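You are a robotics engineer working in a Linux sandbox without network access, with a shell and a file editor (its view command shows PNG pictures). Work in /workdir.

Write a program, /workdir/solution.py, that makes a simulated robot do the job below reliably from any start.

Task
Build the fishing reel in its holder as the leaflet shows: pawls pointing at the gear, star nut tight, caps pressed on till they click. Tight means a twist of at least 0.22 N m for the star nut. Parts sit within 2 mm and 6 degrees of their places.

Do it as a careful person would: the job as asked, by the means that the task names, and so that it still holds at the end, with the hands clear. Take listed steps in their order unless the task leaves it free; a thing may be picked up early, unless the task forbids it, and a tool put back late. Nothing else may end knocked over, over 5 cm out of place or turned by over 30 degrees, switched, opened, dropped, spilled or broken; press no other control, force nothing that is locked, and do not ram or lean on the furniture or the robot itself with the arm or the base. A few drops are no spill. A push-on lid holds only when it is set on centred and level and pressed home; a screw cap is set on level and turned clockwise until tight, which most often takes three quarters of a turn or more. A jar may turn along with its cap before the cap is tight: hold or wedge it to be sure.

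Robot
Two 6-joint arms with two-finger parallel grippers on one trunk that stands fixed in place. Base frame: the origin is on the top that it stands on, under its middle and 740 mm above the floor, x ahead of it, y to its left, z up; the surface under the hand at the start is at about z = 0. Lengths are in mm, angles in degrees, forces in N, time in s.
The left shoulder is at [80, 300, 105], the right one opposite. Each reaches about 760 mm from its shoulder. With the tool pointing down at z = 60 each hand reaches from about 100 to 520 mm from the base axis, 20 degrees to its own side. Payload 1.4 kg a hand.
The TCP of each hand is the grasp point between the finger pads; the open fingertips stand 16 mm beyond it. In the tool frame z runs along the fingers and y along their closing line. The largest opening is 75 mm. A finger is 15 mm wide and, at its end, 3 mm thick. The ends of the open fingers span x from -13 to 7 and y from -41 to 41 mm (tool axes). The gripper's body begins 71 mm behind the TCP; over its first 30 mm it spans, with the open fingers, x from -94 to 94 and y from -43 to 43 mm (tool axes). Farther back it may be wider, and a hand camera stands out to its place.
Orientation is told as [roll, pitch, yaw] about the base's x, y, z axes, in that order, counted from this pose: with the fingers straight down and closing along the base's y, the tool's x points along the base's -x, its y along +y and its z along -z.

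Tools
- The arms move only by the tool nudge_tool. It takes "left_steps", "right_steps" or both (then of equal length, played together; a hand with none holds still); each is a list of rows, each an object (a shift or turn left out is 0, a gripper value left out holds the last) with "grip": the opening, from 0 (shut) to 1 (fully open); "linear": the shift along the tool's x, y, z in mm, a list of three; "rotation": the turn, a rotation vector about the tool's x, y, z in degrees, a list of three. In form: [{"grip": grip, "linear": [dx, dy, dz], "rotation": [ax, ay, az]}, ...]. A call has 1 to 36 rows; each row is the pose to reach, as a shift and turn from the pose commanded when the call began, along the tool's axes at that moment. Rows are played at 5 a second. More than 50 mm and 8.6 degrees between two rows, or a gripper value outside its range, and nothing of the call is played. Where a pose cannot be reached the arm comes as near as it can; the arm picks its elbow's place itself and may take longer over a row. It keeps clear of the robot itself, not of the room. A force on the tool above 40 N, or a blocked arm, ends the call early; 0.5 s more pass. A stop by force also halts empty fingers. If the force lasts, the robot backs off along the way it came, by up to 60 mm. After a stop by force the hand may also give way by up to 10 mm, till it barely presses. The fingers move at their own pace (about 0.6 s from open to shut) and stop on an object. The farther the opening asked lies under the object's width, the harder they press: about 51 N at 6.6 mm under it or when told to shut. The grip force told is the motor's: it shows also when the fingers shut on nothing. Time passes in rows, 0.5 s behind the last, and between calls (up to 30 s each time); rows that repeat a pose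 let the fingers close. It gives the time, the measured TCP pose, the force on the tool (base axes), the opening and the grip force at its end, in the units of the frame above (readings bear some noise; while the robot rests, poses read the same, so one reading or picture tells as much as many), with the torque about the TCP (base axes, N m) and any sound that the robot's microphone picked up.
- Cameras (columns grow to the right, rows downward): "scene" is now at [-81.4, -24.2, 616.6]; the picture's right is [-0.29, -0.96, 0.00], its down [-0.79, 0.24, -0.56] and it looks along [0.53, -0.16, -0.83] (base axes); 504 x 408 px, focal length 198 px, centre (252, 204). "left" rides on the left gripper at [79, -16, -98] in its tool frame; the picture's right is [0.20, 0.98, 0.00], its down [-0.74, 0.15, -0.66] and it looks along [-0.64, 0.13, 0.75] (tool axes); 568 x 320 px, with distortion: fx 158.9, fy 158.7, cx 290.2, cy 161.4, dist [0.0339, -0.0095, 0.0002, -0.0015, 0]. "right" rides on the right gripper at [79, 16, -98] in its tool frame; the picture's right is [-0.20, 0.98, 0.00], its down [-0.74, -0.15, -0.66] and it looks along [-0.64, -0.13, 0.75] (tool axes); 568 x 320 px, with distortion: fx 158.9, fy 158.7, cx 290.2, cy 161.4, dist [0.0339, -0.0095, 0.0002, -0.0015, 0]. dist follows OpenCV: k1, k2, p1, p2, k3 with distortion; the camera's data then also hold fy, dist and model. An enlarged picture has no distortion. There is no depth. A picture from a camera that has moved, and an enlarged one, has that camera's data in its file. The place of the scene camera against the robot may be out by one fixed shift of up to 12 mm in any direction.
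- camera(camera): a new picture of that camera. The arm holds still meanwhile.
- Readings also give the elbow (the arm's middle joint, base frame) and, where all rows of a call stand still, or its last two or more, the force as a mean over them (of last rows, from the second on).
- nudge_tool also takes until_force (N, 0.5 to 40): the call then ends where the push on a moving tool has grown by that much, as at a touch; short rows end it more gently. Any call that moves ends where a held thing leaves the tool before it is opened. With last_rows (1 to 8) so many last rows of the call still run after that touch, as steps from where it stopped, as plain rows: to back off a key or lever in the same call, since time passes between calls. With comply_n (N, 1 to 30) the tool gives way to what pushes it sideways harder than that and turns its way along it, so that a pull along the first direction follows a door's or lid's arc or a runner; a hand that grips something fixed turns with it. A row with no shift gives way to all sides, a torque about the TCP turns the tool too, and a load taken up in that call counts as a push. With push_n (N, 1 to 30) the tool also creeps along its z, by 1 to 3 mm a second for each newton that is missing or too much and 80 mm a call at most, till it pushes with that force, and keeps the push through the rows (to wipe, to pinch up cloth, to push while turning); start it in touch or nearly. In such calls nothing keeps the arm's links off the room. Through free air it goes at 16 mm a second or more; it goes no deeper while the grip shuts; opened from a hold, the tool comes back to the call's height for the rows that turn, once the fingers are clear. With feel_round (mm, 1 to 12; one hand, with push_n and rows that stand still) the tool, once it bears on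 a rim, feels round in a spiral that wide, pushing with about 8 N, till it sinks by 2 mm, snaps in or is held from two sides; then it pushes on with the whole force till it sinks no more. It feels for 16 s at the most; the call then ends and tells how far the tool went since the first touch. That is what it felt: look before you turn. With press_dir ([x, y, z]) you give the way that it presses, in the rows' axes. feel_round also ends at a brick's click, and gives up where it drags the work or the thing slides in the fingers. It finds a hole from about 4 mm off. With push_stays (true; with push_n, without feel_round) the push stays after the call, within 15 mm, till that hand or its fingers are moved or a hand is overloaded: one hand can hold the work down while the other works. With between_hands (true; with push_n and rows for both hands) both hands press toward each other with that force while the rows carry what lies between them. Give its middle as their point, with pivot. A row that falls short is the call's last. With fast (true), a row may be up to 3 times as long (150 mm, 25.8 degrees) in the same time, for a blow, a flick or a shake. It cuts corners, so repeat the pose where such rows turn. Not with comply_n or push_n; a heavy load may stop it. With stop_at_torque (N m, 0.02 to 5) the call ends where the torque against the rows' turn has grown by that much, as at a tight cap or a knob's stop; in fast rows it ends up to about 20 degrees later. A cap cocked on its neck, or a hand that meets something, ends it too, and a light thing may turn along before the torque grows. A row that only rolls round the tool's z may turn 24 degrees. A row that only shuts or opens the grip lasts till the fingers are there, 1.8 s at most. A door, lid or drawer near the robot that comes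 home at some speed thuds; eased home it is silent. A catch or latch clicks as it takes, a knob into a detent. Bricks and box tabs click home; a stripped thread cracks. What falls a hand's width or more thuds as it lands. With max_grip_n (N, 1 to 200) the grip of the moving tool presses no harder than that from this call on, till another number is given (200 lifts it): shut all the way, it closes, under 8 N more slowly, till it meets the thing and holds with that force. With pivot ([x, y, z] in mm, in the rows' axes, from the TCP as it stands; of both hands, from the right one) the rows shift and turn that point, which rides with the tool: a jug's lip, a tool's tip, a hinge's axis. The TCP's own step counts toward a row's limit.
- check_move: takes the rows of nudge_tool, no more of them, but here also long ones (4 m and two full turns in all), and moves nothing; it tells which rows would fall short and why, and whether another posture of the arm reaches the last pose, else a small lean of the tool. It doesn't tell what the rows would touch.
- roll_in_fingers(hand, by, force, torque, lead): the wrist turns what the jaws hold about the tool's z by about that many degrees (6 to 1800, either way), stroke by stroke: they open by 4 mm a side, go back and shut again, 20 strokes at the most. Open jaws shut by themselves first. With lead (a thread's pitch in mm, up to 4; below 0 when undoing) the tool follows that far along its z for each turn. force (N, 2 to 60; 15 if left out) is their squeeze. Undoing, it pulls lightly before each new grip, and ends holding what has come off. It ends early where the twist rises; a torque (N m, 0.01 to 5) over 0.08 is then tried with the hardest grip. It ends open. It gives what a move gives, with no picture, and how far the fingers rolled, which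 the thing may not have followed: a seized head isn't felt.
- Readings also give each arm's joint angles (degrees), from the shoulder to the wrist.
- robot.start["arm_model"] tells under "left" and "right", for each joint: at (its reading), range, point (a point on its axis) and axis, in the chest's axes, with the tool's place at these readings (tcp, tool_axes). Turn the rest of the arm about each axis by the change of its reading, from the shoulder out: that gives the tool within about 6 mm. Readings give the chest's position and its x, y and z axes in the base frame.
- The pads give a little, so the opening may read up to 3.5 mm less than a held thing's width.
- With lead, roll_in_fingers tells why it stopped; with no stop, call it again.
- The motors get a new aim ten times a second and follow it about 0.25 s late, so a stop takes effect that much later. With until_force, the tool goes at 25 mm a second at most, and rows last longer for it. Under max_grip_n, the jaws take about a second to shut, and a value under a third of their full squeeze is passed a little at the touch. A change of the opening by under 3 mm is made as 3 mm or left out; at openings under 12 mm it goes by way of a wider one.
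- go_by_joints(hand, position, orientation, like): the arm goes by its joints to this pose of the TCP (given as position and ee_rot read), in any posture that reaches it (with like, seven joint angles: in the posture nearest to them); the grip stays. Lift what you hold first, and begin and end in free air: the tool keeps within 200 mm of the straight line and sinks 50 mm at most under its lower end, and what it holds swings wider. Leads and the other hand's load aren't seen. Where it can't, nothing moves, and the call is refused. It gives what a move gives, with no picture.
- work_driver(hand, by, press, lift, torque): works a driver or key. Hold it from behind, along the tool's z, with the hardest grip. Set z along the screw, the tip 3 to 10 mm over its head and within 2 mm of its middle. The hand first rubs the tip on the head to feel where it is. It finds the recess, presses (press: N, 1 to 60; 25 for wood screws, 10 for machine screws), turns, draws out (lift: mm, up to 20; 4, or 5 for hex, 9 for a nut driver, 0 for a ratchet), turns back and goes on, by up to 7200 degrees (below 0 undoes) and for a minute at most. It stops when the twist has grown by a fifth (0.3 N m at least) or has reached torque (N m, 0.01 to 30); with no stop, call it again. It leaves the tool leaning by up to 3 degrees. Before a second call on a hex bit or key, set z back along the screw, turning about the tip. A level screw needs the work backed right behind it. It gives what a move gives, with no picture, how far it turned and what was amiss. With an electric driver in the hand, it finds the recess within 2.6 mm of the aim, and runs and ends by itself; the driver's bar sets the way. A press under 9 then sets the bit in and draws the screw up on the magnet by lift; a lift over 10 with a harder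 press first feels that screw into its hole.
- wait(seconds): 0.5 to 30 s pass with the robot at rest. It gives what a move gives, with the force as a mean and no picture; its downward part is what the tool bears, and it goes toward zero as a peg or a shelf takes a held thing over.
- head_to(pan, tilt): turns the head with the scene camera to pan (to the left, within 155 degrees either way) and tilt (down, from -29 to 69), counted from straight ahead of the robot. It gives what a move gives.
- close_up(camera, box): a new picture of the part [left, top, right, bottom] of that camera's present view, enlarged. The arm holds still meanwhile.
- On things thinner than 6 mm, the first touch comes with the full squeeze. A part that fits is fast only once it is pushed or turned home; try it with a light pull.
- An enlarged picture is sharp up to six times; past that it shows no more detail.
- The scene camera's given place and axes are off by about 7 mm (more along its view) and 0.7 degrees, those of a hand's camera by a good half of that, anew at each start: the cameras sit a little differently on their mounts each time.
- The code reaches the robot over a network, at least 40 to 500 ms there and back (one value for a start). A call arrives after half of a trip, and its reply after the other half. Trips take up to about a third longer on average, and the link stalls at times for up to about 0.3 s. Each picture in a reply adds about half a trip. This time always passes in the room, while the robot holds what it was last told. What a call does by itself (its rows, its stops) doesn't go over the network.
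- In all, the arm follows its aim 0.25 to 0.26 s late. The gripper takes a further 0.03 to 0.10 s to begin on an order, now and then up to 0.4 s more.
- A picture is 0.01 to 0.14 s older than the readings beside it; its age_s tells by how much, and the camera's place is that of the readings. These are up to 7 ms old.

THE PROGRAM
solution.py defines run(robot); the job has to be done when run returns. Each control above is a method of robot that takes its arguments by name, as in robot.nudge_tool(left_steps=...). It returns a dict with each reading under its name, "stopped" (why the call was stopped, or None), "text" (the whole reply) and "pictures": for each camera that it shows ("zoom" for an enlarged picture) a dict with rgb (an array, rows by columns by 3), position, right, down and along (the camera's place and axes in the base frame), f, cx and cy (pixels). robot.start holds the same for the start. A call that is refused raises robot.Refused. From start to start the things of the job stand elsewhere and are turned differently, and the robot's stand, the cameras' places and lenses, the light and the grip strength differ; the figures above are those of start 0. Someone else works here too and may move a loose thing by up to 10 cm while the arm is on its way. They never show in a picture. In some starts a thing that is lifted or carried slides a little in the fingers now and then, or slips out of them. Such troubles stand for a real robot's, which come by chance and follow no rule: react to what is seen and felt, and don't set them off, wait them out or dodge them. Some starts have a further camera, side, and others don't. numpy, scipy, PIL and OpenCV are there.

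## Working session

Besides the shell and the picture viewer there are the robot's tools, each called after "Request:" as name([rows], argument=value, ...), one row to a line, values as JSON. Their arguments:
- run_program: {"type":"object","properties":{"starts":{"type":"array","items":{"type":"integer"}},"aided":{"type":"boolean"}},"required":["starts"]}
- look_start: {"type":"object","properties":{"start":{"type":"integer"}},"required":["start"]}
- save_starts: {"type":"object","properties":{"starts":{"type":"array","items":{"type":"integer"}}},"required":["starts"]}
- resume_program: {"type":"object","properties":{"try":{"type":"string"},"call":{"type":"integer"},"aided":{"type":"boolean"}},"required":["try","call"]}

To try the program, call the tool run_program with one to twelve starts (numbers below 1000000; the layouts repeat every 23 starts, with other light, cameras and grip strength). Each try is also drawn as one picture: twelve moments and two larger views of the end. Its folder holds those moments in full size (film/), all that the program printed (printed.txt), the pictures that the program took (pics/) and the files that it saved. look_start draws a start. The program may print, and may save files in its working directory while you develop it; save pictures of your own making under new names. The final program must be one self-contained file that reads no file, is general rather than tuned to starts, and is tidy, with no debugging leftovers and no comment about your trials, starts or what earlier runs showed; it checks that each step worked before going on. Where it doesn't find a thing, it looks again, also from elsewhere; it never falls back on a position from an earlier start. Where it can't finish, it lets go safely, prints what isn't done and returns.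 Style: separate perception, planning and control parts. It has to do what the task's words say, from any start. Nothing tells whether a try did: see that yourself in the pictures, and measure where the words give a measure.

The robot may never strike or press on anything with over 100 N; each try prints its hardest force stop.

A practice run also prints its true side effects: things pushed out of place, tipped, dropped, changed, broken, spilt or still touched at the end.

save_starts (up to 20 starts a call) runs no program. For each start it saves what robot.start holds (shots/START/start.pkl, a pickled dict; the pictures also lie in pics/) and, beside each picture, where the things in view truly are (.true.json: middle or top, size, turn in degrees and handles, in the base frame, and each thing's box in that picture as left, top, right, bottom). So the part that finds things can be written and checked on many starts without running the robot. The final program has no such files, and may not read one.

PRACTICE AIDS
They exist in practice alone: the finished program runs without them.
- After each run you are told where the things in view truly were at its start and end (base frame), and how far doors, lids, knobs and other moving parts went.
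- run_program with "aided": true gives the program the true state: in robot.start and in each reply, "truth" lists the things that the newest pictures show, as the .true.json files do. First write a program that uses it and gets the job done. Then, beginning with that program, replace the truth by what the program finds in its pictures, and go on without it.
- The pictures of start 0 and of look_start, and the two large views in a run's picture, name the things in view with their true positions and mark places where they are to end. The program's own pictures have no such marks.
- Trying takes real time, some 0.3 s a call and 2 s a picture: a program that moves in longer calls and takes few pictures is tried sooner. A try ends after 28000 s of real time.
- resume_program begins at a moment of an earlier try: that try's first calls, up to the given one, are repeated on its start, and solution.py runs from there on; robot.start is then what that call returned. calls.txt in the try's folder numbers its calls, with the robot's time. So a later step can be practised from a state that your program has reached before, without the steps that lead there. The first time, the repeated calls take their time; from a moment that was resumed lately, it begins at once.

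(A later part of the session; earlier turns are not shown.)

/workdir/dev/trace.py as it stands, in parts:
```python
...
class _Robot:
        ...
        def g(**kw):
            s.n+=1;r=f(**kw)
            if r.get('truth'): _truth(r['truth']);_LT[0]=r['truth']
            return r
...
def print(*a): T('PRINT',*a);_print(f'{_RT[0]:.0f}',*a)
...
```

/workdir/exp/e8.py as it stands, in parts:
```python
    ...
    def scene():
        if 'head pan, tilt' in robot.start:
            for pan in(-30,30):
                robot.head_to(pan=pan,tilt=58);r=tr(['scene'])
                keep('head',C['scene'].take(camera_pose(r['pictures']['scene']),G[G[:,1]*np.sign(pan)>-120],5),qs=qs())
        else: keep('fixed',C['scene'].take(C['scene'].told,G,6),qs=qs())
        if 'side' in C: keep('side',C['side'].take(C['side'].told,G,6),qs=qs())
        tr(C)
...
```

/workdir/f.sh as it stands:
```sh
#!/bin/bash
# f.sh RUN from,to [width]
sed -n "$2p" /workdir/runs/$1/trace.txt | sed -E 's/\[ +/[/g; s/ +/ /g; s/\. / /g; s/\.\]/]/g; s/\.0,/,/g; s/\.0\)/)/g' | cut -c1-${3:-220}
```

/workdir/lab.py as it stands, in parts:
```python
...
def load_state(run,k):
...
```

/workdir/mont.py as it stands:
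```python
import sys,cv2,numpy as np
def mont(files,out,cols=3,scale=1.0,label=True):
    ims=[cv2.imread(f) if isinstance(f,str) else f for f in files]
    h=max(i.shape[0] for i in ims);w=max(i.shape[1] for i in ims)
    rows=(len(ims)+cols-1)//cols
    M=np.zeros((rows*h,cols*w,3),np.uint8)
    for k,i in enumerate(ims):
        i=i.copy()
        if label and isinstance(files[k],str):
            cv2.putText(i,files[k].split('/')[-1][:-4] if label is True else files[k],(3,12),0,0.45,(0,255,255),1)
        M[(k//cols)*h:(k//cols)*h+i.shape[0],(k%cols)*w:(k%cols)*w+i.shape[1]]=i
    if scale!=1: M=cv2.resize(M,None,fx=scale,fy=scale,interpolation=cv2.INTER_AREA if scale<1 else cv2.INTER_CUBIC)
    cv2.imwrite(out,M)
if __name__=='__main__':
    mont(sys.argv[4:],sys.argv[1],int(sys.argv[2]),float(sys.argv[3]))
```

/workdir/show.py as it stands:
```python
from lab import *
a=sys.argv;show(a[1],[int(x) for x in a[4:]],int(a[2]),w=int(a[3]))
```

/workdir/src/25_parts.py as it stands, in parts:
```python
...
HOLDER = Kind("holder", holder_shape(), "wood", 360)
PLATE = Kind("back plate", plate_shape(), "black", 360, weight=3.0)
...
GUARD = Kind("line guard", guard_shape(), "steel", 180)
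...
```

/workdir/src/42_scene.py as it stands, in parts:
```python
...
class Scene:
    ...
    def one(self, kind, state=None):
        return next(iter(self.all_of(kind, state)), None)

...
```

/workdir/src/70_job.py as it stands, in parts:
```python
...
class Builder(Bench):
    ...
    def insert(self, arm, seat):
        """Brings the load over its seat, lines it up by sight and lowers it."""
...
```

View /workdir/v/a.png

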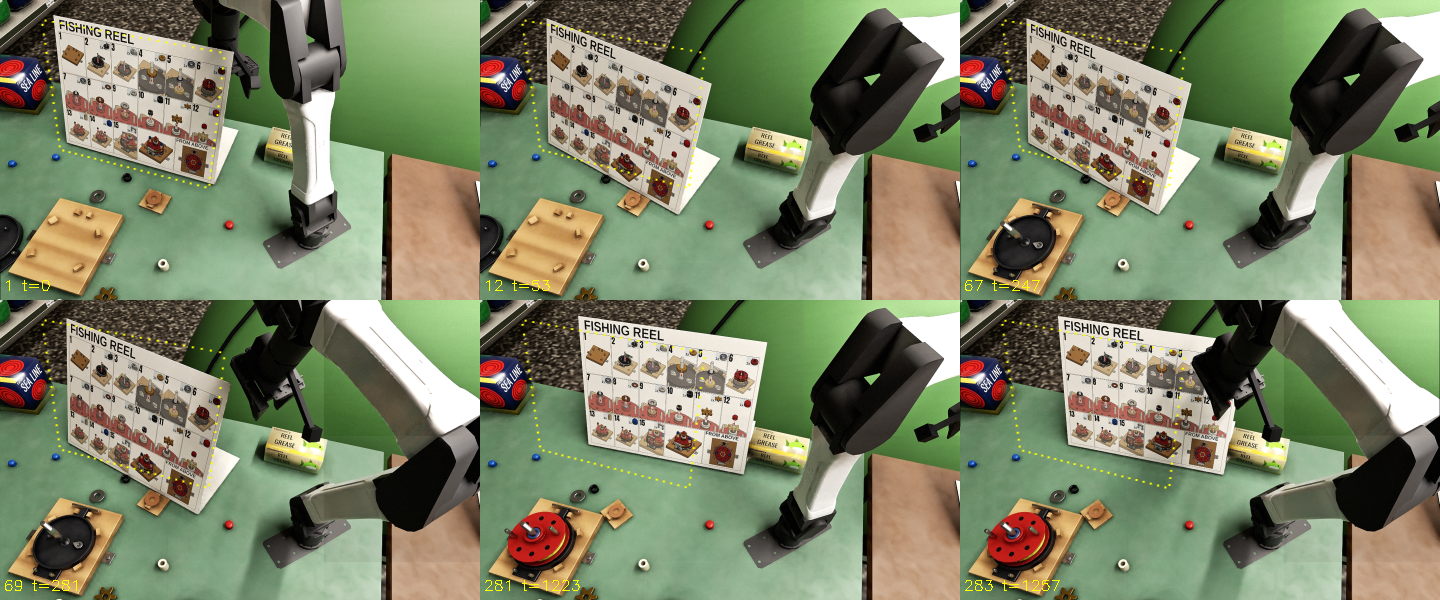

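```bash
cd /workdir && ./f.sh 041_start99 1895,1935 200 | grep -v -E "slide" | sed -E 's/ err \[.*//' | cut -c1-170; grep -n -E "guard" runs/041_start99/trace.txt | awk -F: '$1>1935' | grep -v " scene " | sed -E 's/\[ +/[/g; s/ +/ /g; s/ err \[.*//' | cut -c1-150 | head -90
```

```text
2143.0 ==== FIT 16 line guard call 1598 cpu 219
2143.0 plan line guard ('left', 3, 10)
2143.0 travel left [[332, 132, 134], [247, 184, 134], [389, 278, 134], [389, 278, 94]]
2153.6 follow #592 holder ok 0.62 135 tool [0.7 -0.7 0.6] [-0.1 -0.1 0.1] thing [-0.3 0.6] -0.10
2153.6 follow #593 line guard FAIL 0.17 226 tool [0 0 0] [0 0 0] thing [0 0] 0.00
2153.6 round #594 ['holder 0.69 [354.2 167.7]', 'pawl 0.30 [442.9 249.2]']
2153.6 PRINT Once more: the line guard isn't where it was
2153.6 travel left [[335, 269, 144]]
2158.5 follow #595 holder ok 0.77 363 tool [0.3 0.1 0.9] [-0.1 -0.2 -0.1] thing [0.1 -0.1] -0.50
2158.5 round #596 ['holder 0.69 [354.3 167.6]', 'tipped line guard 92 0.31 [430.8 248 ]']
2158.5 travel left [[401, 267, 82]]
2165.3 follow #597 holder ok 0.60 112 tool [0.2 0.5 -0.1] [0 -0.1 -0.1] thing [0 -0.6] 0.10
2165.3 round #598 ['holder 0.69 [354.3 167 ]']
2165.3 travel left [[7, 585, 213]]
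2175.0 travel right [[3, -609, 212]]
2176.7 TRUTH0 {'name': 'leaflet', 'centre': [-171, -833, 133.0], 'size': [420, 193, 265.0], 'yaw': -135, 'tilt': 0, 'foot_top_z': [0, 265.0]}
2176.7 TRUTH leaflet (-171, -833, 133) -135.00
2176.7 TRUTH0 {'name': 'lantern hood', 'centre': [-361, -544, 18.0], 'size': [92, 92, 36.0], 'yaw': -135, 'tilt': 0, 'foot_top_z': [0, 36.0]}
2176.7 TRUTH lantern hood (-361, -544, 18) -135.00
2176.7 survey #599 6.08 20
2176.7 TRUTH0 {'name': 'reel grease box', 'centre': [325, -396, 30.0], 'size': [140, 70, 60.0], 'yaw': -137, 'tilt': 0, 'foot_top_z': [0, 60.0]}
2176.7 TRUTH reel grease box (325, -396, 30) -137.00
2176.7 survey #600 3.19 20
2176.7 scene ['leaflet 0.91 [601 -63]', 'holder 0.69 [354 167]', 'handle 0.76 [376 203]', 'spool 0.69 [357 167]', 'washer re 0.71 [192 -23]', 'cork wash 0.71 [357 166]', 
2176.7 travel left [[255, 300, 204]]
2176.7 TRUTH0 {'name': 'washer rest', 'centre': [193, -16, 8.0], 'size': [60, 50, 15.0], 'yaw': -148, 'tilt': 0, 'foot_top_z': [0, 15.0]}
2176.7 TRUTH washer rest (193, -16, 8) -148.00
2211.7 travel right [[254, -300, 203]]
2216.8 survey #601 11.11 20
2216.8 survey #602 3.10 20
2216.8 scene ['leaflet 0.91 [601 -63]', 'holder 0.69 [354 167]', 'handle 0.76 [376 203]', 'spool 0.69 [357 167]', 'washer re 0.71 [192 -23]', 'cork wash 0.71 [357 166]', 
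2216.8 travel left [[7, 585, 213]]
2258.4 travel right [[632, -349, 170]]
2258.4 TRUTH leaflet (596, -64, 133) -131.00
2262.4 round #603 []
2262.4 travel right [[411, -668, 144]]
2269.8 round #604 []
2269.8 travel right [[323, -853, 145]]
2273.9 round #605 []
2273.9 travel right [[271, -675, 145]]
2279.0 round #606 []
1967:2410.2 round #618 ['line guard 0.31 [198.7 -566.3]']
2012:2587.0 round #636 ['tipped line guard 180 0.36 [40.7 -519.8]', 'tipped bearing 90 0.37 [54.7 -411.2]']
2156:3333.8 plan tipped line guard 180 None
2159:3365.3 follow #695 tipped line guard 180 FAIL 0.29 270 tool [0. 0. 0.] [0. 0. 0.] thing [0. 0.] 0.00
2161:3365.3 PRINT Once more: the tipped line guard 180 isn't where it was
2211:3600.7 round #720 ['tipped line guard 92 0.33 [183.1 -574.6]', 'pawl 0.37 [171.9 -566.1]', 'pawl 0.47 [155.3 -550. ]']
2374:4400.3 plan line guard None
2377:4433.2 follow #785 line guard FAIL 0.17 230 tool [0. 0. 0.] [0. 0. 0.] thing [0. 0.] 0.00
2378:4433.2 round #786 ['holder 0.69 [354.5 167. ]', 'tipped line guard 92 0.47 [435.9 220.1]']
2380:4443.5 LIE #787 tipped line guard 92 -> tipped line guard 92 0.34 [437.8 222.9 -3.3] -128 slant 18
2381:4451.5 plan tipped line guard 92 None
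2382:4451.5 STAND_UP tipped line guard 92
2383:4451.5 PICK left tipped line guard 92 [437.8 222.9 0. ] r 385 way 63 lean 10 spare 6.00
2385:4458.7 follow #788 tipped line guard 92 FAIL 0.29 276 tool [0. 0. 0.] [0. 0. 0.] thing [0. 0.] 0.00
2386:4458.7 follow #789 tipped line guard 92 ok ASTRAY 0.41 336 tool [6. 4. -12.] [0.4 -0.5 0.6] thing [-1. -0.7] -4.50
2389:4462.6 follow #790 tipped line guard 92 FAIL 0.39 227 tool [0. 0. 0.] [0. 0. 0.] thing [0. 0.] 0.00
2390:4462.6 follow #791 tipped line guard 92 ok ASTRAY 0.45 208 tool [-3.9 -3.8 7.5] [-0.2 -1.8 0.1] thing [0.2 0.1] -1.20
2398:4472.3 TRUTH line guard (448.0, 232.0, 10.0) -43.00 tilt 90
2400:4473.9 TRUTH line guard (450.0, 232.0, 22.0) -43.00 tilt 90
2402:4475.5 held #792 tipped line guard 92 0.51 gap 45.80 d [-2.3 0. 0.2] [0.4 0.3 4.5] wide 0.51
2405:4475.5 TRUTH line guard (319.0, 376.0, 29.0) -85.00 tilt 90
2406:4481.0 held #793 tipped line guard 92 0.45 gap 45.80 d [0. 0.1 -0. ] [-0.1 0. -0.4] wide 0.52
2407:4481.0 TRUTH line guard (318.0, 375.0, 16.0) -85.00 tilt 90
2409:4483.2 TRUTH line guard (319.0, 375.0, 11.0) -86.00 tilt 90
2411:4484.9 TRUTH line guard (320.0, 376.0, 10.0) -86.00 tilt 90
2413:4486.1 TRUTH line guard (319.0, 376.0, 9.0) -85.00 tilt 90
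2415:4487.3 TRUTH line guard (319.0, 376.0, 9.0) -86.00 tilt 90
2417:4489.7 TRUTH line guard (319.0, 376.0, 7.0) -86.00 tilt 92
2420:4492.7 plan tipped line guard 92 None
2422:4496.9 follow #794 tipped line guard 92 FAIL 0.41 244 tool [0. 0. 0.] [0. 0. 0.] thing [0. 0.] 0.00
2423:4496.9 round #795 ['tipped line guard 92 0.47 [297.1 382. ]']
2425:4504.8 LIE #796 tipped line guard 92 -> tipped line guard 92 0.34 [296.4 382.4 -2.2] -174 slant 17
2426:4511.0 plan tipped line guard 92 None
2427:4511.0 STAND_UP tipped line guard 92
2428:4511.0 PICK left tipped line guard 92 [296.4 382.4 0. ] r 250 way -13 lean 47 spare 6.00
2430:4514.8 follow #797 tipped line guard 92 ok 0.57 289 tool [-0.3 0.4 0.9] [-0.5 0.4 0.1] thing [0.4 -1.3] 0.70
2433:4517.8 follow #798 tipped line guard 92 ok 0.55 273 tool [-1.6 0.8 0.1] [-0.2 -0. 0.2] thing [0.3 -0.2] 0.30
2438:4522.8 TRUTH line guard (320.0, 376.0, 8.0) -85.00 tilt 93
2440:4524.4 TRUTH line guard (320.0, 375.0, 21.0) -86.00 tilt 93
2442:4526.0 held #799 tipped line guard 92 0.69 gap 44.80 d [-0.9 0. 0.1] [-0.6 -0.8 0.2] wide 0.73
2445:4526.0 TRUTH line guard (311.0, 374.0, 47.0) 13.00 tilt 2
2446:4534.7 held #800 tipped line guard 0.69 gap 44.80 d [-0.1 0.1 -0.1] [0.1 -0.5 0. ] wide 0.59
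2447:4534.7 TRUTH line guard (311.0, 375.0, 34.0) 13.00 tilt 2
2449:4536.9 TRUTH line guard (311.0, 374.0, 29.0) 13.00 tilt 1
2451:4538.6 TRUTH line guard (311.0, 374.0, 28.0) 13.00 tilt 1
2453:4539.8 TRUTH line guard (313.0, 376.0, 26.0) 13.00 tilt 2
2455:4541.0 TRUTH line guard (312.0, 374.0, 24.0) 13.00 tilt 2
2457:4542.2 TRUTH line guard (312.0, 374.0, 22.0) 13.00 tilt 1
2459:4544.6 TRUTH line guard (312.0, 374.0, 21.0) 13.00
2464:4553.2 round #802 ['holder 0.69 [354.5 167.6]', 'line guard 0.53 [307.5 373. ]']
2465:4553.2 plan line guard ('left', 2.8, 10)
2467:4559.5 follow #803 line guard ok 0.62 206 tool [0.8 -0.1 1.5] [-0. 0.2 -0.1] thing [-2.6 1.8] -0.40
2468:4559.5 round #804 ['line guard 0.53 [304.9 374.8]']
2470:4563.8 LIE #805 line guard -> line guard 0.43 [307.2 376. -5.9] 16 slant 12
2471:4569.0 plan line guard ('left', 2.8, 10)
2472:4569.0 PICK left line guard [307.2 376. 0. ] r 258 way 89 lean 10 spare 6.00
2474:4575.7 follow #806 line guard ok 0.68 516 tool [-0.8 -0.2 2.2] [-0.5 0.5 0. ] thing [-0.5 -0.5] -1.30
2477:4579.1 follow #807 line guard ok 0.72 546 tool [-0. 0.2 0.9] [-0.3 0.2 -0.1] thing [-0. -0.1] -0.20
2481:4584.1 TRUTH line guard (312.0, 374.0, 32.0) 13.00
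2483:4585.7 held #808 line guard 0.72 gap 45.00 d [-0.1 -0.8 0.6] [0.9 -1.2 0.1] wide 0.72
2485:4585.7 TRUTH line guard (332.0, 225.0, 145.0) -150.00 tilt 4
2486:4593.9 held #809 line guard 0.69 gap 44.80 d [0.5 0.5 5.8] [-0.7 -0.7 -0.4] SLID from 0.23
2490:4593.9 TRUTH line guard (326.0, 221.0, 142.0) -149.00 tilt 3
2492:4597.2 TRUTH line guard (323.0, 220.0, 67.0) -149.00 tilt 3
2494:4599.4 held #813 line guard 0.71 gap 44.80 d [-0. 0. 0.] [-0.1 0. 0. ] wide 0.71
2498:4599.4 TRUTH line guard (325.0, 223.0, 64.0) -149.00 tilt 2
2500:4602.3 held #817 line guard 0.68 gap 44.80 d [-0. 0. 0.] [-0. -0. 0.1] wide 0.68
2504:4602.3 TRUTH line guard (325.0, 223.0, 59.0) -150.00 tilt 2
2506:4605.1 held #821 line guard 0.68 gap 44.80 d [0. -0. 0.] [0. 0. 0.] wide 0.68
2510:4605.1 TRUTH line guard (324.0, 224.0, 48.0) -149.00 tilt 2
2512:4608.7 TRUTH line guard (324.0, 224.0, 45.0) -149.00 tilt 2
2514:4610.3 TRUTH line guard (324.0, 224.0, 45.0) -150.00 tilt 2
2521:4617.0 TRUTH line guard (324.0, 225.0, 44.0) -149.00
2525:4622.0 TRUTH line guard (328.0, 227.0, 42.0) -149.00 tilt 9
2530:4624.6 MEASURE #828 line guard 0.31 409 [0.2 -0. 1. ] 8.40 0.70 rival 0.22
```

```bash
cd /workdir && ./f.sh 041_start99 2486,2531 200 | grep -v -E "slide|TRUTH" | cut -c1-170; grep -n -E "follow #[0-9]+ back plate ok" runs/041_start99/trace.txt | awk '{printf "%s:%s ", ($2=="follow"?$1:$2), $NF}' | fold -w 200; python3 - <<'E'
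import sys;sys.path.insert(0,'/workdir')
from lab import *
for k in range(17):
    b=load_state('041_start99',k);p=b.scene.one(PLATE);h=b.scene.one(HOLDER);g=b.scene.one(GUARD);print(k,p.pose.p.round(1),round(p.pose.yaw,1),h.pose.p.round(1),round(h.pose.yaw,1),g and g.pose.p.round())
E
python3 show.py 041_start99 3 460 594 596 598 786 787 828
```

```text
4593.9 held #809 line guard 0.69 gap 44.80 d [0.5 0.5 5.8] [-0.7 -0.7 -0.4] SLID from 0.23
4593.9 follow #810 holder ok 0.71 304 tool [3.1 4 1.7] [1.3 0.3 0 ] thing [-0 -0] 0.10
4593.9 follow #811 back plate ok 0.38 295 tool [0 0.1 0.2] [0 0 -0.1] thing [0.9 -0.2] 0.80
4593.9 follow #812 back plate ok 0.64 602 tool [0.5 -0.7 0.8] [0.2 0.1 0 ] thing [-2.3 1.5] 0.20
4599.4 held #813 line guard 0.71 gap 44.80 d [-0 0 0] [-0.1 0 0 ] wide 0.71
4599.4 follow #814 holder ok 0.70 322 tool [-1.2 -1.4 0.3] [0.3 0.3 -0.2] thing [0 0.1] 0.10
4599.4 follow #815 back plate ok 0.37 279 tool [0 -0.1 -0.3] [-0 -0 0] thing [-0.1 0.1] -0.80
4599.4 follow #816 back plate ok 0.54 1033 tool [0.2 -0.4 -0.4] [0.1 0 -0 ] thing [-0.2 0.3] 0.30
4602.3 held #817 line guard 0.68 gap 44.80 d [-0 0 0] [-0 -0 0.1] wide 0.68
4602.3 follow #818 holder ok 0.70 318 tool [0.1 -0.2 0.2] [0.2 0.1 0 ] thing [-0 -0] 0.00
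4602.3 follow #819 back plate ok 0.43 250 tool [0 0 -0.1] [-0 -0 0] thing [-0.1 -0.4] -0.40
4602.3 follow #820 back plate ok 0.53 949 tool [0.1 -0.2 -0.3] [0 0 -0] thing [0 0.1] 0.20
4605.1 held #821 line guard 0.68 gap 44.80 d [0 -0 0] [0 0 0] wide 0.68
4605.1 follow #822 holder ok 0.71 321 tool [-0 -0 0.2] [0.1 0.1 0 ] thing [0 -0] 0.00
4605.1 follow #823 back plate FAIL 0.39 202 tool [0 0 0] [0 0 0] thing [0 0] 0.00
4605.1 follow #824 back plate ok 0.58 827 tool [0.1 -0.1 -0.2] [0 0 -0] thing [-0 -0.1] 0.30
4624.6 follow #825 holder ok 0.67 325 tool [-0.1 0.5 0.1] [0.2 0.1 0 ] thing [-0 -0] -0.10
4624.6 follow #826 back plate FAIL 0.36 196 tool [0 0 0] [0 0 0] thing [0 0] 0.00
4624.6 follow #827 back plate ok 0.53 659 tool [0.2 -0.2 -0.2] [0.1 0.1 0 ] thing [-0.1 -0.3] 0.00
4624.6 MEASURE #828 line guard 0.31 409 [0.2 -0 1 ] 8.40 0.70 rival 0.22
4624.6 PRINT The reel is built.
119.1:-0.20 126.4:0.10 131.3:0.40 161.5:-4.10 166.5:-3.70 170.2:-0.10 194.7:3.70 201.2:0.10 203.8:-0.10 274.3:0.20 274.3:0.10 279.1:-0.10 279.1:0.10 281.7:-0.10 281.7:0.10 284.2:-0.10 284.2:0.00 293.6
:0.10 293.6:0.10 296.1:-0.20 296.1:-0.00 306.5:-0.10 306.5:0.00 429.3:-0.10 434.5:-0.20 434.5:-0.10 437.0:0.10 437.0:-0.00 439.4:0.10 439.4:0.00 458.9:-0.00 458.9:0.00 472.4:0.30 472.4:0.00 493.5:-0.1
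0 493.5:-0.10 587.6:0.40 587.6:-0.10 590.8:0.30 590.8:0.50 593.4:-0.40 593.4:0.10 617.2:-0.10 617.2:-0.20 652.5:-0.00 652.5:-0.10 655.5:0.20 655.5:-0.10 658.1:0.20 658.1:-0.10 698.0:-0.00 698.0:-0.10 
703.9:0.00 703.9:0.40 744.5:-0.50 744.5:0.00 744.5:0.00 744.5:0.00 744.5:0.00 744.5:-0.10 782.8:0.40 782.8:0.00 785.9:0.00 785.9:0.00 788.5:0.00 788.5:0.00 817.9:0.10 817.9:0.00 898.0:-0.10 898.0:0.00
 901.0:0.00 901.0:-0.00 903.7:0.00 903.7:-0.10 931.0:0.30 931.0:-1.20 936.8:1.10 936.8:-1.20 973.7:1.20 973.7:-1.40 874:1003.6:1.50 875:1003.6:-0.90 880:1006.7:1.10 881:1006.7:-1.10 886:1009.3:1.00 88
7:1009.3:-1.30 902:1024.9:1.30 903:1024.9:-1.20 930:1058.7:1.30 931:1058.7:-0.90 936:1061.7:0.80 937:1061.7:-1.10 942:1064.4:1.00 943:1064.4:-1.10 967:1090.5:1.40 968:1090.5:-0.90 996:1126.8:0.70 997:
1126.8:-0.50 1002:1129.9:0.60 1003:1129.9:-0.70 1008:1132.6:0.70 1009:1132.6:-0.70 1021:1145.0:0.90 1022:1145.0:-0.80 1051:1183.5:-0.20 1052:1183.5:-0.20 1057:1186.6:-1.30 1058:1186.6:-0.50 1064:1189.
4:-0.60 1079:1199.0:-0.70 1080:1199.0:-0.50 1085:1201.8:0.30 1086:1201.8:-0.50 1102:1211.3:-0.50 1107:1214.0:0.10 1108:1214.0:-0.50 1124:1223.7:-0.50 1130:1226.7:-0.20 1131:1226.7:-0.50 1142:1234.0:0.
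40 1143:1234.0:-0.40 1148:1236.7:0.20 1149:1236.7:-0.50 1175:1268.9:-2.70 1176:1268.9:-0.90 1199:1297.9:0.20 1200:1297.9:-1.00 1216:1326.1:1.10 1217:1326.1:-1.00 1233:1353.2:0.90 1234:1353.2:-1.00 125
0:1382.5:0.20 1251:1382.5:-0.90 1276:1408.0:0.50 1277:1408.0:-1.10 1293:1433.8:-1.00 1308:1461.0:0.30 1309:1461.0:-1.00 1330:1490.7:-1.00 1355:1522.8:-0.90 1380:1554.6:-0.70 1412:1591.0:2.10 1413:1591
.0:-0.80 1436:1615.2:1.30 1437:1615.2:-1.00 1449:1629.6:0.20 1451:1629.6:0.10 1533:1860.0:-0.30 1534:1860.0:0.10 1539:1863.1:0.50 1540:1863.1:0.00 1546:1865.7:0.10 1569:1886.6:0.20 2488:4593.9:0.80 24
89:4593.9:0.20 2496:4599.4:-0.80 2497:4599.4:0.30 2502:4602.3:-0.40 2503:4602.3:0.20 2509:4605.1:0.30 2529:4624.6:0.00 0 [782.  310.9   0. ] -47.1 [356.7 165.7   0. ] -135.3 [420. 260.   0.]
1 [355.5 165.7  18. ] -135.7 [355.5 165.7   0. ] -135.4 [420. 260.   0.]
2 [357.  165.4  18. ] -135.6 [355.3 165.3   0. ] -135.3 [420. 260.   0.]
3 [356.1 163.9  18. ] -135.8 [355.1 165.1   0. ] -135.3 [420. 260.   0.]
4 [356.4 164.4  18. ] -135.2 [354.9 165.6   0. ] -134.7 [420. 260.   0.]
5 [356.4 165.   18. ] -135.4 [355.1 166.    0. ] -134.7 [420. 260.   0.]
6 [356.4 165.1  18. ] -134.8 [355.4 165.8   0. ] -134.3 [420. 260.   0.]
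7 [357. 165.  18.] -136.2 [355.7 166.1   0. ] -134.2 [420. 260.   0.]
8 [357.1 164.9  18. ] -135.7 [355.6 166.    0. ] -134.0 [420. 260.   0.]
9 [357.  164.8  18. ] -135.1 [355.6 165.9   0. ] -133.8 [420. 260.   0.]
10 [357.1 165.   18. ] -134.8 [355.6 165.9   0. ] -133.6 [420. 260.   0.]
11 [356.  167.4  18. ] -149.4 [355.8 166.3   0. ] -132.8 [420. 260.   0.]
12 [357.2 166.7  18. ] -148.7 [355.8 166.2   0. ] -132.7 [420. 260.   0.]
13 [357.2 166.7  18. ] -148.7 [354.3 165.1   0. ] -133.4 [420. 260.   0.]
14 [357.2 166.7  18. ] -148.7 [354.3 167.1   0. ] -133.5 [420. 260.   0.]
15 [357.2 166.7  18. ] -148.7 [354.3 166.8   0. ] -133.6 [420. 260.   0.]
16 [357.2 166.7  18. ] -148.7 [354.5 167.1   0. ] -133.5 [420. 260.   0.]
```

View /workdir/v/a.png

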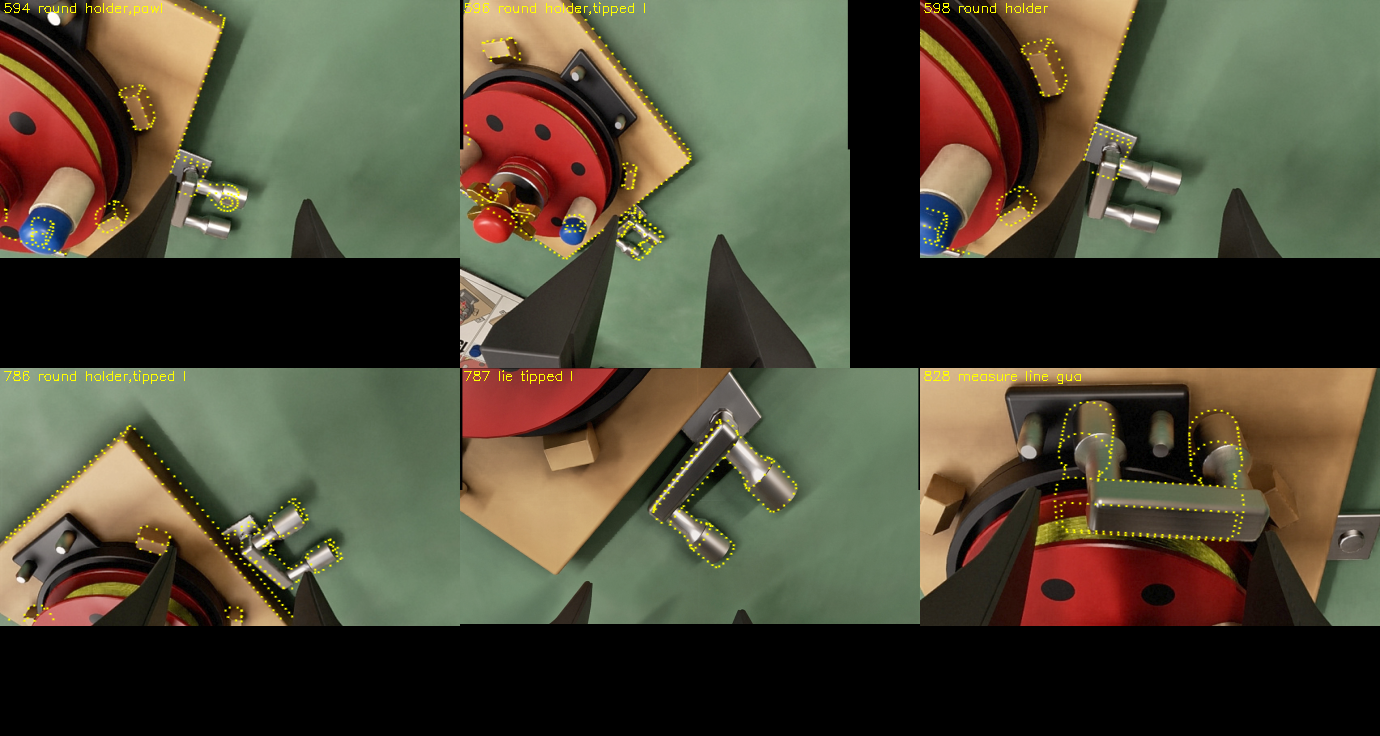

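```bash
cd /workdir && sed -n 1,224p src/25_parts.py | sed -n '60,224p'
```

```text
                 [(54, 0, 1), (54, 23.65, 1), (17.9, 23.65, 0.5), (17.6, 36, 1.5), (13.7, 36, 1.5),
                  (12.5, 27.7, 0.7), (6.4, 27.7, 1)])
    pins = [pin(3.95, 1.3, 23.65, HANDLE_PIN_TOP, (s * HANDLE_PIN, 0)) for s in (-1, 1)]
    dots = [Lathe([], at=38.24 * heading(a), rings=[(4.85, 23.65, 0.7)]) for a in (45, 90, 135, 225, 270, 315)]
    return Shape([body] + pins + dots, Shape(pins + dots))


def guard_shape():
    legs = [Lathe([(7, 0), (7, 15.6), (4.45, 20.5), (4.45, 32.4)], [(4.8, 0), (3.7, 1.1), (3.7, 15)],
                  [(7, 0, 0.5), (7, 15.6, 1), (3.7, 1.1, 1.5)], (s * 18, 0)) for s in (-1, 1)]
    return Shape([Bar(-22.8, 22.8, -5.9, 5.9, 32.3, 41, 1.65, 1.5)] + legs)


def pawl_shape():
    def teardrop(radius, z):
        start = math.degrees(math.acos(radius / 15.2))
        return [(15.2, 0, z)] + [radius * heading(a) + z * UP for a in np.linspace(start, 360 - start, 15)]
    return Shape([Block(teardrop(7.3, 0), teardrop(7.3, 9), show="top"), Lines(teardrop(7.5, 0), True, 0.4),
                  Lathe([], rings=[(3.83, 9, 1), (3.27, 8.4, 0.6)])])


def gear_shape():
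    teeth = np.array([(16.85 if k % 2 else 19.25) * heading(11.25 * k) for k in range(32)])
    return Shape([Lines(teeth + 8.3 * UP, True), Lines(teeth, True, 0.6),
                  Lathe([(16.85, 0), (16.85, 8.3)], [(6.2, 0), (6.2, 8.3)], weight=0),
                  Lathe([(10, 8.3), (10, 9)], [(6.2, 8.3), (6.5, 9)], [(6.5, 9, 1.5), (6.15, 8.5, 1), (10, 9, 0.2)])])


def nut_shape():
    arm = np.array([(9, -4.4, 0), (20.3, -2.35, 0), (22, 0, 0), (20.3, 2.35, 0), (9, 4.4, 0)])
    hub = Lathe([(10.7, 0), (10.7, 11)], [(5.5, 0), (5.5, 11)], [(5.5, 11, 2), (10.7, 11, 0.4), (10.7, 0, 0.5)])
    return Shape([hub] + [Block.prism((arm @ rot_z(60 * k).T)[:, :2], 1.5, 10.5, show="top bottom") for k in range(6)])


def washer_shape(z=0.0):
    rings = [(17, z + 3, 1), (17, z, 0.5), (6.6, z + 3, 1.5), (6.6, z, 0.7)]
    return Shape([Lathe([(17, z), (17, z + 3)], [(6.6, z), (6.6, z + 3)], rings)])


def cap_shape(radius, bore):
    rings = [(radius, 0, 1), (bore + 1.1, 0, 0.7), (bore, 1.1, 1.5)]
    return Shape([Lathe([(radius, 0), (radius, 13)], [(bore + 1.1, 0), (bore, 1.1), (bore, 8)], rings, rounded=radius / 2)])


def rest_shape():
    return Shape([Block.box(-30, 30, -25, 25, 0, 5), Block.box(-6.8, 6.8, -25, 25, 5, REST_TOP)])


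def finger_solids(gap):
    """Both fingers in the tool's frame: wedges with a flat side toward the camera."""
    levels = [(FINGERTIP, -6.2, 6.4, 2.5), (-12.2, -26.2, 7.2, 7.05), (-25, -38, 7.35, 12.3), (-37, -58, 7.5, 17.2),
              (-50, -94, 7.7, 22.5), (-58, -94, 7.8, 25.5)]
    solids = []
    for sign in (-1, 1):
        rings = [[(x, sign * (gap / 2 + y), z) for x, y in ((far, 0), (near, 0), (near, thick), (far, thick))]
                 for z, far, near, thick in levels]
        solids += [Block(a, b, weight=0) for a, b in zip(rings, rings[1:])]
        solids += [Lines([ring[2] for ring in rings[4::-1]] + [rings[0][1]] + [ring[0] for ring in rings[:3]])]
    return solids


@functools.lru_cache(maxsize=64)
def hand_shape(gap):
    rack, body = (max(least, gap / 2 + 26) for least in (36.0, 43.0))
    return Shape(finger_solids(gap) + [Block.box(-95, 9, -rack, rack, -71, -61, weight=0),
                                       Block.box(-95, 9, -body, body, -104, -71, weight=0)])


def lens_of(sign):
    return 84, -17 * sign, -103


@functools.lru_cache(maxsize=2)
def camera_shape(sign):
    lens = lens_of(sign)
    return Shape([Capsule((-10, 0, -114), lens, 8), Capsule(lens, lens, 21), Capsule((-44, 0, -110), (-44, 0, -140), 30)])


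@functools.lru_cache(maxsize=32)
def hand_points(sign, gap):
    return np.concatenate([hand_shape(gap).cloud[::19], np.unique(hand_shape(gap).corners, axis=0), camera_shape(sign).cloud[::2]])


def feet_shape():
    """The mast's foot and the plates that the arms stand on."""
    solids = [Lathe([(50, 0), (50, 40), (44, 40), (44, 58), (31, 58), (31, 105)], rings=[(50, 0, 1)])]
    for side in (-300, 300):
        solids += [Block.box(25, 95, side - 100, side + 100, 0, 0.5, show="top")]
        solids += [Lathe([], at=(x, side + y), rings=[(3, 0, 1.5)]) for x in (40, 80) for y in (-90, -50, 50, 90)]
    return Shape(solids)


def leaflet_shape():
    board = [[(-210, y - 2, z), (210, y - 2, z), (210, y, z), (-210, y, z)] for y, z in ((-94.5, 0), (LEAFLET_TOP, 265))]
    stand = [[(-210, y0, z), (210, y0, z), (210, y1, z), (-210, y1, z)] for y0, y1, z in ((-94, 96, 0), (2, 4, 170))]
    rim = [board[0][0], board[0][1], board[1][1], board[1][0]]
    return Shape([Block(*board, weight=0), Block(*stand, weight=0), Lines(np.array(rim) - [0, 0.2, 0], True)])


FEET = feet_shape()
MAST = Shape([Capsule((0, 0, 105), (-160, 0, 560), 20)] + [Capsule((60, y, 30), (60, y, 105), 42) for y in (-300, 300)])
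OVER_FEET = Shape([Block.box(25, 95, y - 100, y + 100, -55, 55) for y in (-300, 300)])  # the robot keeps its hands out of it
HEAD = Shape([Capsule((-125, -50, 600), (-125, 50, 600), 55)])


class Kind:
    """A kind of thing. It looks the same after a turn by its period (0: it is round)."""

    def __init__(self, name, shape, paint, period=0.0, count=1, weight=0.0):
        self.name, self.shape, self.paint = name, shape, paint
        self.period, self.count, self.weight = period, count, weight
        self.upright = self

    def yaws(self, step):
        return np.arange(0, self.period, self.period / math.ceil(self.period / step)) if self.period else [0.0]


class Tipped(Kind):
    """A kind as it is on the table when it is turned about its axis and then tipped toward x by an angle.

    The origin is under the place on its axis where it is best taken.
    """

    def __init__(self, kind, angle, period=360.0, turn=0.0, place=None, shape=None):
        shape, axes = shape or kind.shape, rot_y(angle) @ rot_z(turn)
        corners = shape.corners @ axes.T
        origin = (place or shape.height / 2) * axes[0, 2], (corners[:, 1].min() + corners[:, 1].max()) / 2, corners[:, 2].min()
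        self.inner = Pose(-np.array(origin), axes)
        super().__init__("tipped " + kind.name, Shape([Placed(shape, self.inner)]), kind.paint, period)
        self.upright, self.angle, self.turn, self.place = kind, angle, turn, place

    def raised_by(self, angle):
        return Tipped(self.upright, self.angle - angle, 360.0, self.turn, self.place)


LEAFLET = Kind("leaflet", leaflet_shape(), "paper", 360)
HOLDER = Kind("holder", holder_shape(), "wood", 360)
PLATE = Kind("back plate", plate_shape(), "black", 360, weight=3.0)
PAWL = Kind("pawl", pawl_shape(), "steel", 360, 2)
GEAR = Kind("gear", gear_shape(), "brass", 22.5)
BEARING = Kind("bearing", bush(12, 8, 0.6, 6.5, 7.5, 0.4, (8.1, 10.33)), "sealed", count=2)
SPOOL = Kind("spool", spool_shape(), "red", 180, weight=1.5)
REST = Kind("washer rest", rest_shape(), "wood", 180)
WASHER = Kind("cork washer", washer_shape(), "wood")
REST_WITH_WASHER = Kind("cork washer on its rest", Shape(REST.shape.solids + washer_shape(REST_TOP).solids), "wood", 180)
PRESSURE_PLATE = Kind("pressure plate", bush(17.15, 8, 0.5, 6.4, 7.4, 0.4), "steel")
SLEEVE = Kind("sleeve", bush(10, 12, 0.45, 6.4, 7.4), "black")
NUT = Kind("star nut", nut_shape(), "brass", 60)
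SPINDLE_CAP = Kind("spindle cap", cap_shape(9.5, 5.1), "red")
HANDLE = Kind("handle", bush(9, 25, 0.4, 4.35, 5.65), "ivory", count=2)
HANDLE_CAP = Kind("handle cap", cap_shape(8, 4.2), "blue", count=2)
GUARD = Kind("line guard", guard_shape(), "steel", 180)
LARGE_KINDS = {HOLDER: 85, PLATE: 60, SPOOL: 54}
SMALL_KINDS = (PAWL, GEAR, BEARING, REST_WITH_WASHER, PRESSURE_PLATE, SLEEVE, NUT, SPINDLE_CAP, HANDLE, HANDLE_CAP, GUARD)
LYING_PAWL = Tipped(PAWL, 90, 180, turn=180, shape=bush(7.4, 9, 0.3, 3.27, 3.83))
LYING_GUARD, UPENDED_GUARD = Tipped(GUARD, 92, turn=90, place=36.6), Tipped(GUARD, 180, 180, turn=90, place=8.0)
LYING_ROUNDS = (*(Tipped(kind, 90, 180) for kind in (BEARING, SLEEVE, HANDLE)), Tipped(SPINDLE_CAP, 90), Tipped(HANDLE_CAP, 90))
UPENDED_CAPS = Tipped(SPINDLE_CAP, 180, 0), Tipped(HANDLE_CAP, 180, 0)
FALLEN_KINDS = (WASHER, LYING_GUARD, UPENDED_GUARD, LYING_PAWL, *LYING_ROUNDS, *UPENDED_CAPS)
SHELVES = {HOLDER: HOLDER_TOP, PLATE: 5.5, SPOOL: 23.65}


def lies_of(kind):
    """All the ways that a part may stand or lie."""
    return [kind.upright] + [other for other in FALLEN_KINDS if other.upright is kind.upright is not other]
```

```bash
cd /workdir && n=$(grep -n "FIT 7" runs/041_start95/trace.txt | cut -d: -f1); ./f.sh 041_start95 $n,$((n+100)) 200 | grep -v -E "round #[0-9]+ \[\]|follow .*(holder|handle|pressure|sleeve|cap|nut) " | sed -E 's/ err \[.*//' | cut -c1-150
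```

```text
 643.7 ==== FIT 7 cork washer call 606 cpu 84
 643.7 plan cork washer ('right', 0.1, 10)
 646.8 travel right [[255, -199, 142], [268, -369, 91], [349, -395, 91]]
 651.3 follow #217 washer rest ok 0.65 282 tool [2.9 0.6 0.7] [0.1 -0.4 0 ] thing [-4 -1.7] -0.30
 651.3 follow #218 cork washer ok 0.77 127 tool [0.1 0.5 0.2] [0.1 0 0 ] thing [-1.3 -5.7] -0.00
 651.3 round #219 ['washer rest 0.69 [381.4 -412.9]', 'cork washer 0.69 [381 -412.2]']
 652.8 plan cork washer ('right', 0.1, 10)
 652.8 PICK right cork washer [381 -412.2 15 ] r 340 way 18 lean 10 spare 6.00
 652.8 travel right [[378, -412, 44]]
 652.8 TRUTH0 {'name': 'reel grease box', 'centre': [660, -600, 30.0], 'size': [140, 70, 60.0], 'yaw': -92, 'tilt': 0, 'foot_top_z': [0, 60.0]}
 652.8 TRUTH reel grease box (660, -600, 30) -92.00
 655.3 follow #220 cork washer ok 0.62 304 tool [-0.1 -0 0.1] [0 0 -0] thing [-0.4 0.6] 0.00
 656.6 slide [1.8 -0.4 -6.7] miss [-0.9 1.1 0.6] 0.20 F [0 -0.8 1.5] tip z 22.54
 656.6 follow #221 cork washer ok 0.63 312 tool [-0.2 -0.6 0.2] [-0 0 0] thing [0.1 0.5] -0.00
 657.8 slide [1.2 0 -5.7] miss [-0.7 0.9 1 ] 0.00 F [-1 -1.1 -0.1] tip z 18.02
 658.8 slide [0.7 -0.9 -5 ] miss [-0.8 -0.6 1.1] 0.10 F [0.2 0 1.6] tip z 14.09
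 659.8 slide [0.8 0.6 -1.1] miss [0.7 0.8 0.2] 0.10 F [-1 -1.1 0.8] tip z 13.17
 661.8 closed 33.30 12.50
 661.8 TRUTH cork washer (382, -406, 27) -121.00
 663.1 slide [0 0 12] miss [0.9 -0.8 -0.6] 0.10 F [-0.1 0.5 -1.2] load z 26.42
 663.1 held #222 cork washer 0.59 gap 33.30 d [-0.4 0 0.2] [0.5 -0.5 -0.1] wide 0.59
 663.1 travel right [[379, -411, 170], [284, -184, 170], [284, -184, 145]]
 663.1 TRUTH cork washer (406, -379, 6) -93.00 tilt 16
 667.1 TEXT stopped in row 7 (right hand): the held thing left the tool; the commanded pose is now the measured one
 667.1 STOPPED stopped in row 7 (right hand): the held thing left the tool; the commanded pose is now the measured one
 667.1 PRINT Once more: the cork washer slipped out of the fingers
 670.4 slide [0 0 12] miss [-0.1 0.1 0.3] 0.20 F [-2.2 0.3 -2.6] tip z 157.63
 671.8 travel right [[303, -383, 145]]
 673.6 follow #225 washer rest ok 0.71 218 tool [-0.3 -0.4 0 ] [-0.1 0.1 -0.1] thing [0.6 3 ] -0.30
 673.6 round #227 ['holder 0.67 [283.6 -184.1]', 'pressure plate 0.81 [478.8 -514.2]', 'washer rest 0.69 [382 -409.9]', 'sleeve 0.67 [274.2 -361.3]', 
 673.6 travel left [[-3, 613, 221]]
 676.5 travel right [[15, -601, 215]]
 680.8 survey #228 4.55 19
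 680.8 survey #229 2.12 19
 680.8 scene ['leaflet 0.93 [630 -145]', 'holder 0.67 [283 -184]', 'star nut 0.59 [221 -600]', 'line guar 0.72 [464 75]', 'bearing 0.73 [285 -182]', '
 680.8 travel left [[260, 301, 211]]
 699.1 travel right [[258, -298, 207]]
 703.9 survey #230 2.71 19
 703.9 survey #231 2.30 19
 703.9 scene ['leaflet 0.93 [630 -145]', 'holder 0.67 [283 -184]', 'star nut 0.59 [221 -600]', 'line guar 0.72 [464 75]', 'bearing 0.73 [285 -182]', '
 703.9 travel left [[-3, 613, 221]]
 720.7 travel right [[249, -655, 145]]
 724.2 travel right [[580, -313, 199]]
 729.3 travel right [[580, -151, 200]]
 731.8 travel right [[40, -448, 144]]
 738.1 round #237 ['spindle cap 0.74 [287.3 -514.3]', 'star nut 0.59 [220.4 -605.2]']
 738.1 travel right [[404, -695, 144]]
 742.9 travel right [[117, -87, 170], [200, 219, 170]]
 753.4 travel right [[15, -597, 213]]
 764.9 travel left [[525, 266, 145]]
 770.4 travel left [[-3, 613, 221]]
 776.5 travel right [[126, -696, 144]]
 778.8 travel right [[617, -432, 145]]
 784.5 travel right [[15, -597, 213]]
 791.3 travel left [[618, 126, 170]]
 798.2 travel left [[-3, 613, 221]]
 805.5 travel right [[624, -410, 199]]
 811.4 travel right [[548, -593, 150]]
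 814.2 travel right [[127, -547, 144]]
 818.8 round #247 ['star nut 0.59 [219.8 -605.4]']
 818.8 travel right [[17, -597, 214]]
 821.7 travel left [[179, -206, 150]]
 831.5 round #251 ['holder 0.67 [283.7 -184.1]', 'handle 0.71 [178.4 -269.8]', 'sleeve 0.68 [271.1 -364.1]']
 831.5 travel left [[-6, 612, 220]]
 842.0 travel right [[526, -705, 170]]
 846.7 travel right [[582, -501, 170]]
 850.0 travel right [[17, -597, 214]]
 855.8 travel left [[561, 379, 149]]
 861.1 travel left [[568, 153, 144]]
 864.4 travel left [[-6, 612, 220]]
 871.5 travel right [[178, -455, 145]]
 875.9 follow #257 washer rest ok 0.57 144 tool [0.4 -0.1 -0.1] [-0.1 -0 -0.2] thing [-0.3 0.6] -0.50
 875.9 round #260 ['spindle cap 0.74 [287.4 -513.8]', 'washer rest 0.69 [381.8 -409.3]', 'sleeve 0.68 [272.6 -361.2]', 'star nut 0.59 [220.4 -607.6]',
 875.9 travel right [[373, -378, 76]]
```

```bash
cd /workdir && n=$(grep -n "FIT 11" runs/041_start145/trace.txt | cut -d: -f1); ./f.sh 041_start145 $n,$((n+135)) 220 | grep -v -E "round #|follow |slide" | sed -E 's/ err \[.*//; s/hand out of reach, approached as far as the arm can: row [0-9]+//' | cut -c1-150 | head -80
```

```text
1569.2 ==== FIT 11 spindle cap call 1079 cpu 149
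1569.2 plan spindle cap None
1577.7 travel left [[87, -145, 81]]
1585.2 travel left [[12, 588, 211]]
1597.6 plan spindle cap None
1597.6 PICK right spindle cap [85.7 -192.1 0 ] r 110 way -31 lean -24 spare 6.00
1597.6 travel right [[117, -139, 142], [89, -188, 40]]
1610.8 TEXT right  (row 34: the arm would meet the robot's body; short by 6.0 mm and 1.0 degrees)
1612.0 PRINT Once more: the arm was stopped on its way
1612.0 plan spindle cap None
1612.0 travel right [[20, -516, 219], [3, -608, 219]]
1622.9 travel left [[82, -137, 116]]
1633.1 travel left [[11, 588, 209]]
1643.8 plan spindle cap None
1643.8 PICK right spindle cap [85.5 -191.2 0 ] r 111 way -31 lean -8 spare 6.00
1643.8 travel right [[102, -158, 161], [86, -189, 39]]
1658.9 TEXT right  (row 33: the arm would meet the robot's body; short by 6.0 mm and 0.0 degrees)
1660.1 PRINT Once more: the arm was stopped on its way
1660.1 plan spindle cap None
1660.1 travel right [[20, -516, 219], [3, -608, 219]]
1669.2 travel left [[82, -136, 116]]
1679.5 travel left [[11, 588, 209]]
1690.2 plan spindle cap None
1690.2 PICK right spindle cap [85.5 -190.5 0 ] r 112 way -31 lean -32 spare 6.00
1690.2 travel right [[208, -568, 216], [143, -146, 209], [93, -180, 94], [90, -185, 39]]
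1710.5 TEXT right  (row 10: the arm would meet the robot's body; short by 10.0 mm and 0.0 degrees)
1711.6 PRINT Once more: the arm was stopped on its way
1711.6 plan spindle cap None
1711.6 travel right [[20, -516, 219], [3, -608, 219]]
1726.7 travel left [[82, -135, 116]]
1738.9 plan spindle cap None
1738.9 DRAG spindle cap r 490 None
1738.9 DRAG spindle cap r 490 None
1738.9 DRAG blocker of spindle cap None
1738.9 PICK right spindle cap [85.5 -190.1 0 ] r 112 way -16 lean -32 spare 6.00
1738.9 travel left [[10, 588, 208]]
1793.0 travel right [[2, -606, 259], [19, -516, 260], [149, -45, 197], [88, -184, 39]]
1811.8 TEXT right  (row 11: the arm would meet the robot's body; short by 5.0 mm and 1.0 degrees)
1812.9 PRINT Once more: the arm was stopped on its way
1812.9 plan spindle cap None
1812.9 travel right [[101, -152, 69], [20, -516, 219], [3, -608, 219]]
1828.7 travel left [[82, -135, 116]]
1840.9 plan spindle cap None
1840.9 DRAG spindle cap r 490 None
1840.9 DRAG spindle cap r 490 None
1840.9 DRAG blocker of spindle cap None
1840.9 PICK right spindle cap [85.5 -189.8 0 ] r 113 way -46 lean 3 spare 6.00
1840.9 travel left [[10, 587, 207]]
1869.1 PRINT Once more: no free way for the arm
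1869.1 plan spindle cap None
1915.0 travel left [[82, -134, 116]]
1925.1 travel left [[10, 587, 207]]
1935.8 plan spindle cap None
1935.8 PICK right spindle cap [85.4 -189.5 0 ] r 113 way -32 lean -16 spare 6.00
1935.8 travel right [[18, -516, 219], [135, -141, 209], [87, -187, 99], [87, -187, 40]]
1953.1 TEXT right  (row 10: the arm would meet the robot's body; short by 13.0 mm and 0.0 degrees)
1954.2 PRINT Once more: the arm was stopped on its way
1954.2 plan spindle cap None
1954.2 travel right [[20, -516, 219], [3, -608, 219]]
1964.4 travel left [[82, -134, 116]]
1977.1 plan spindle cap None
1977.1 DRAG spindle cap r 490 None
1977.1 DRAG spindle cap r 490 None
1977.1 DRAG blocker of spindle cap None
1977.1 PICK right spindle cap [85.5 -189.4 0 ] r 113 way -47 lean -8 spare 6.00
1977.1 travel left [[10, 586, 206]]
2017.4 PRINT Once more: no free way for the arm
2017.4 plan spindle cap None
2061.2 travel left [[82, -134, 116]]
2071.3 travel left [[10, 585, 206]]
2082.1 plan spindle cap None
2082.1 DRAG spindle cap r 113 ('lean', 50, 'q', array([84, 21, 124, 81, -23, 69]), 'style', (12.500000000000002, 90), 'len', 22)
2091.2 travel right [[18, -516, 216], [87, -175, 53], [86, -190, 46]]
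2099.6 TEXT right  (row 33: the arm would meet the robot's body; short by 6.0 mm and 2.0 degrees)
2100.7 PRINT Once more: the arm was stopped on its way
2100.7 plan spindle cap None
2100.7 travel right [[20, -516, 219], [3, -608, 219]]
2109.6 travel left [[82, -134, 116]]
2119.5 travel left [[10, 585, 206]]
2131.8 plan spindle cap None
```

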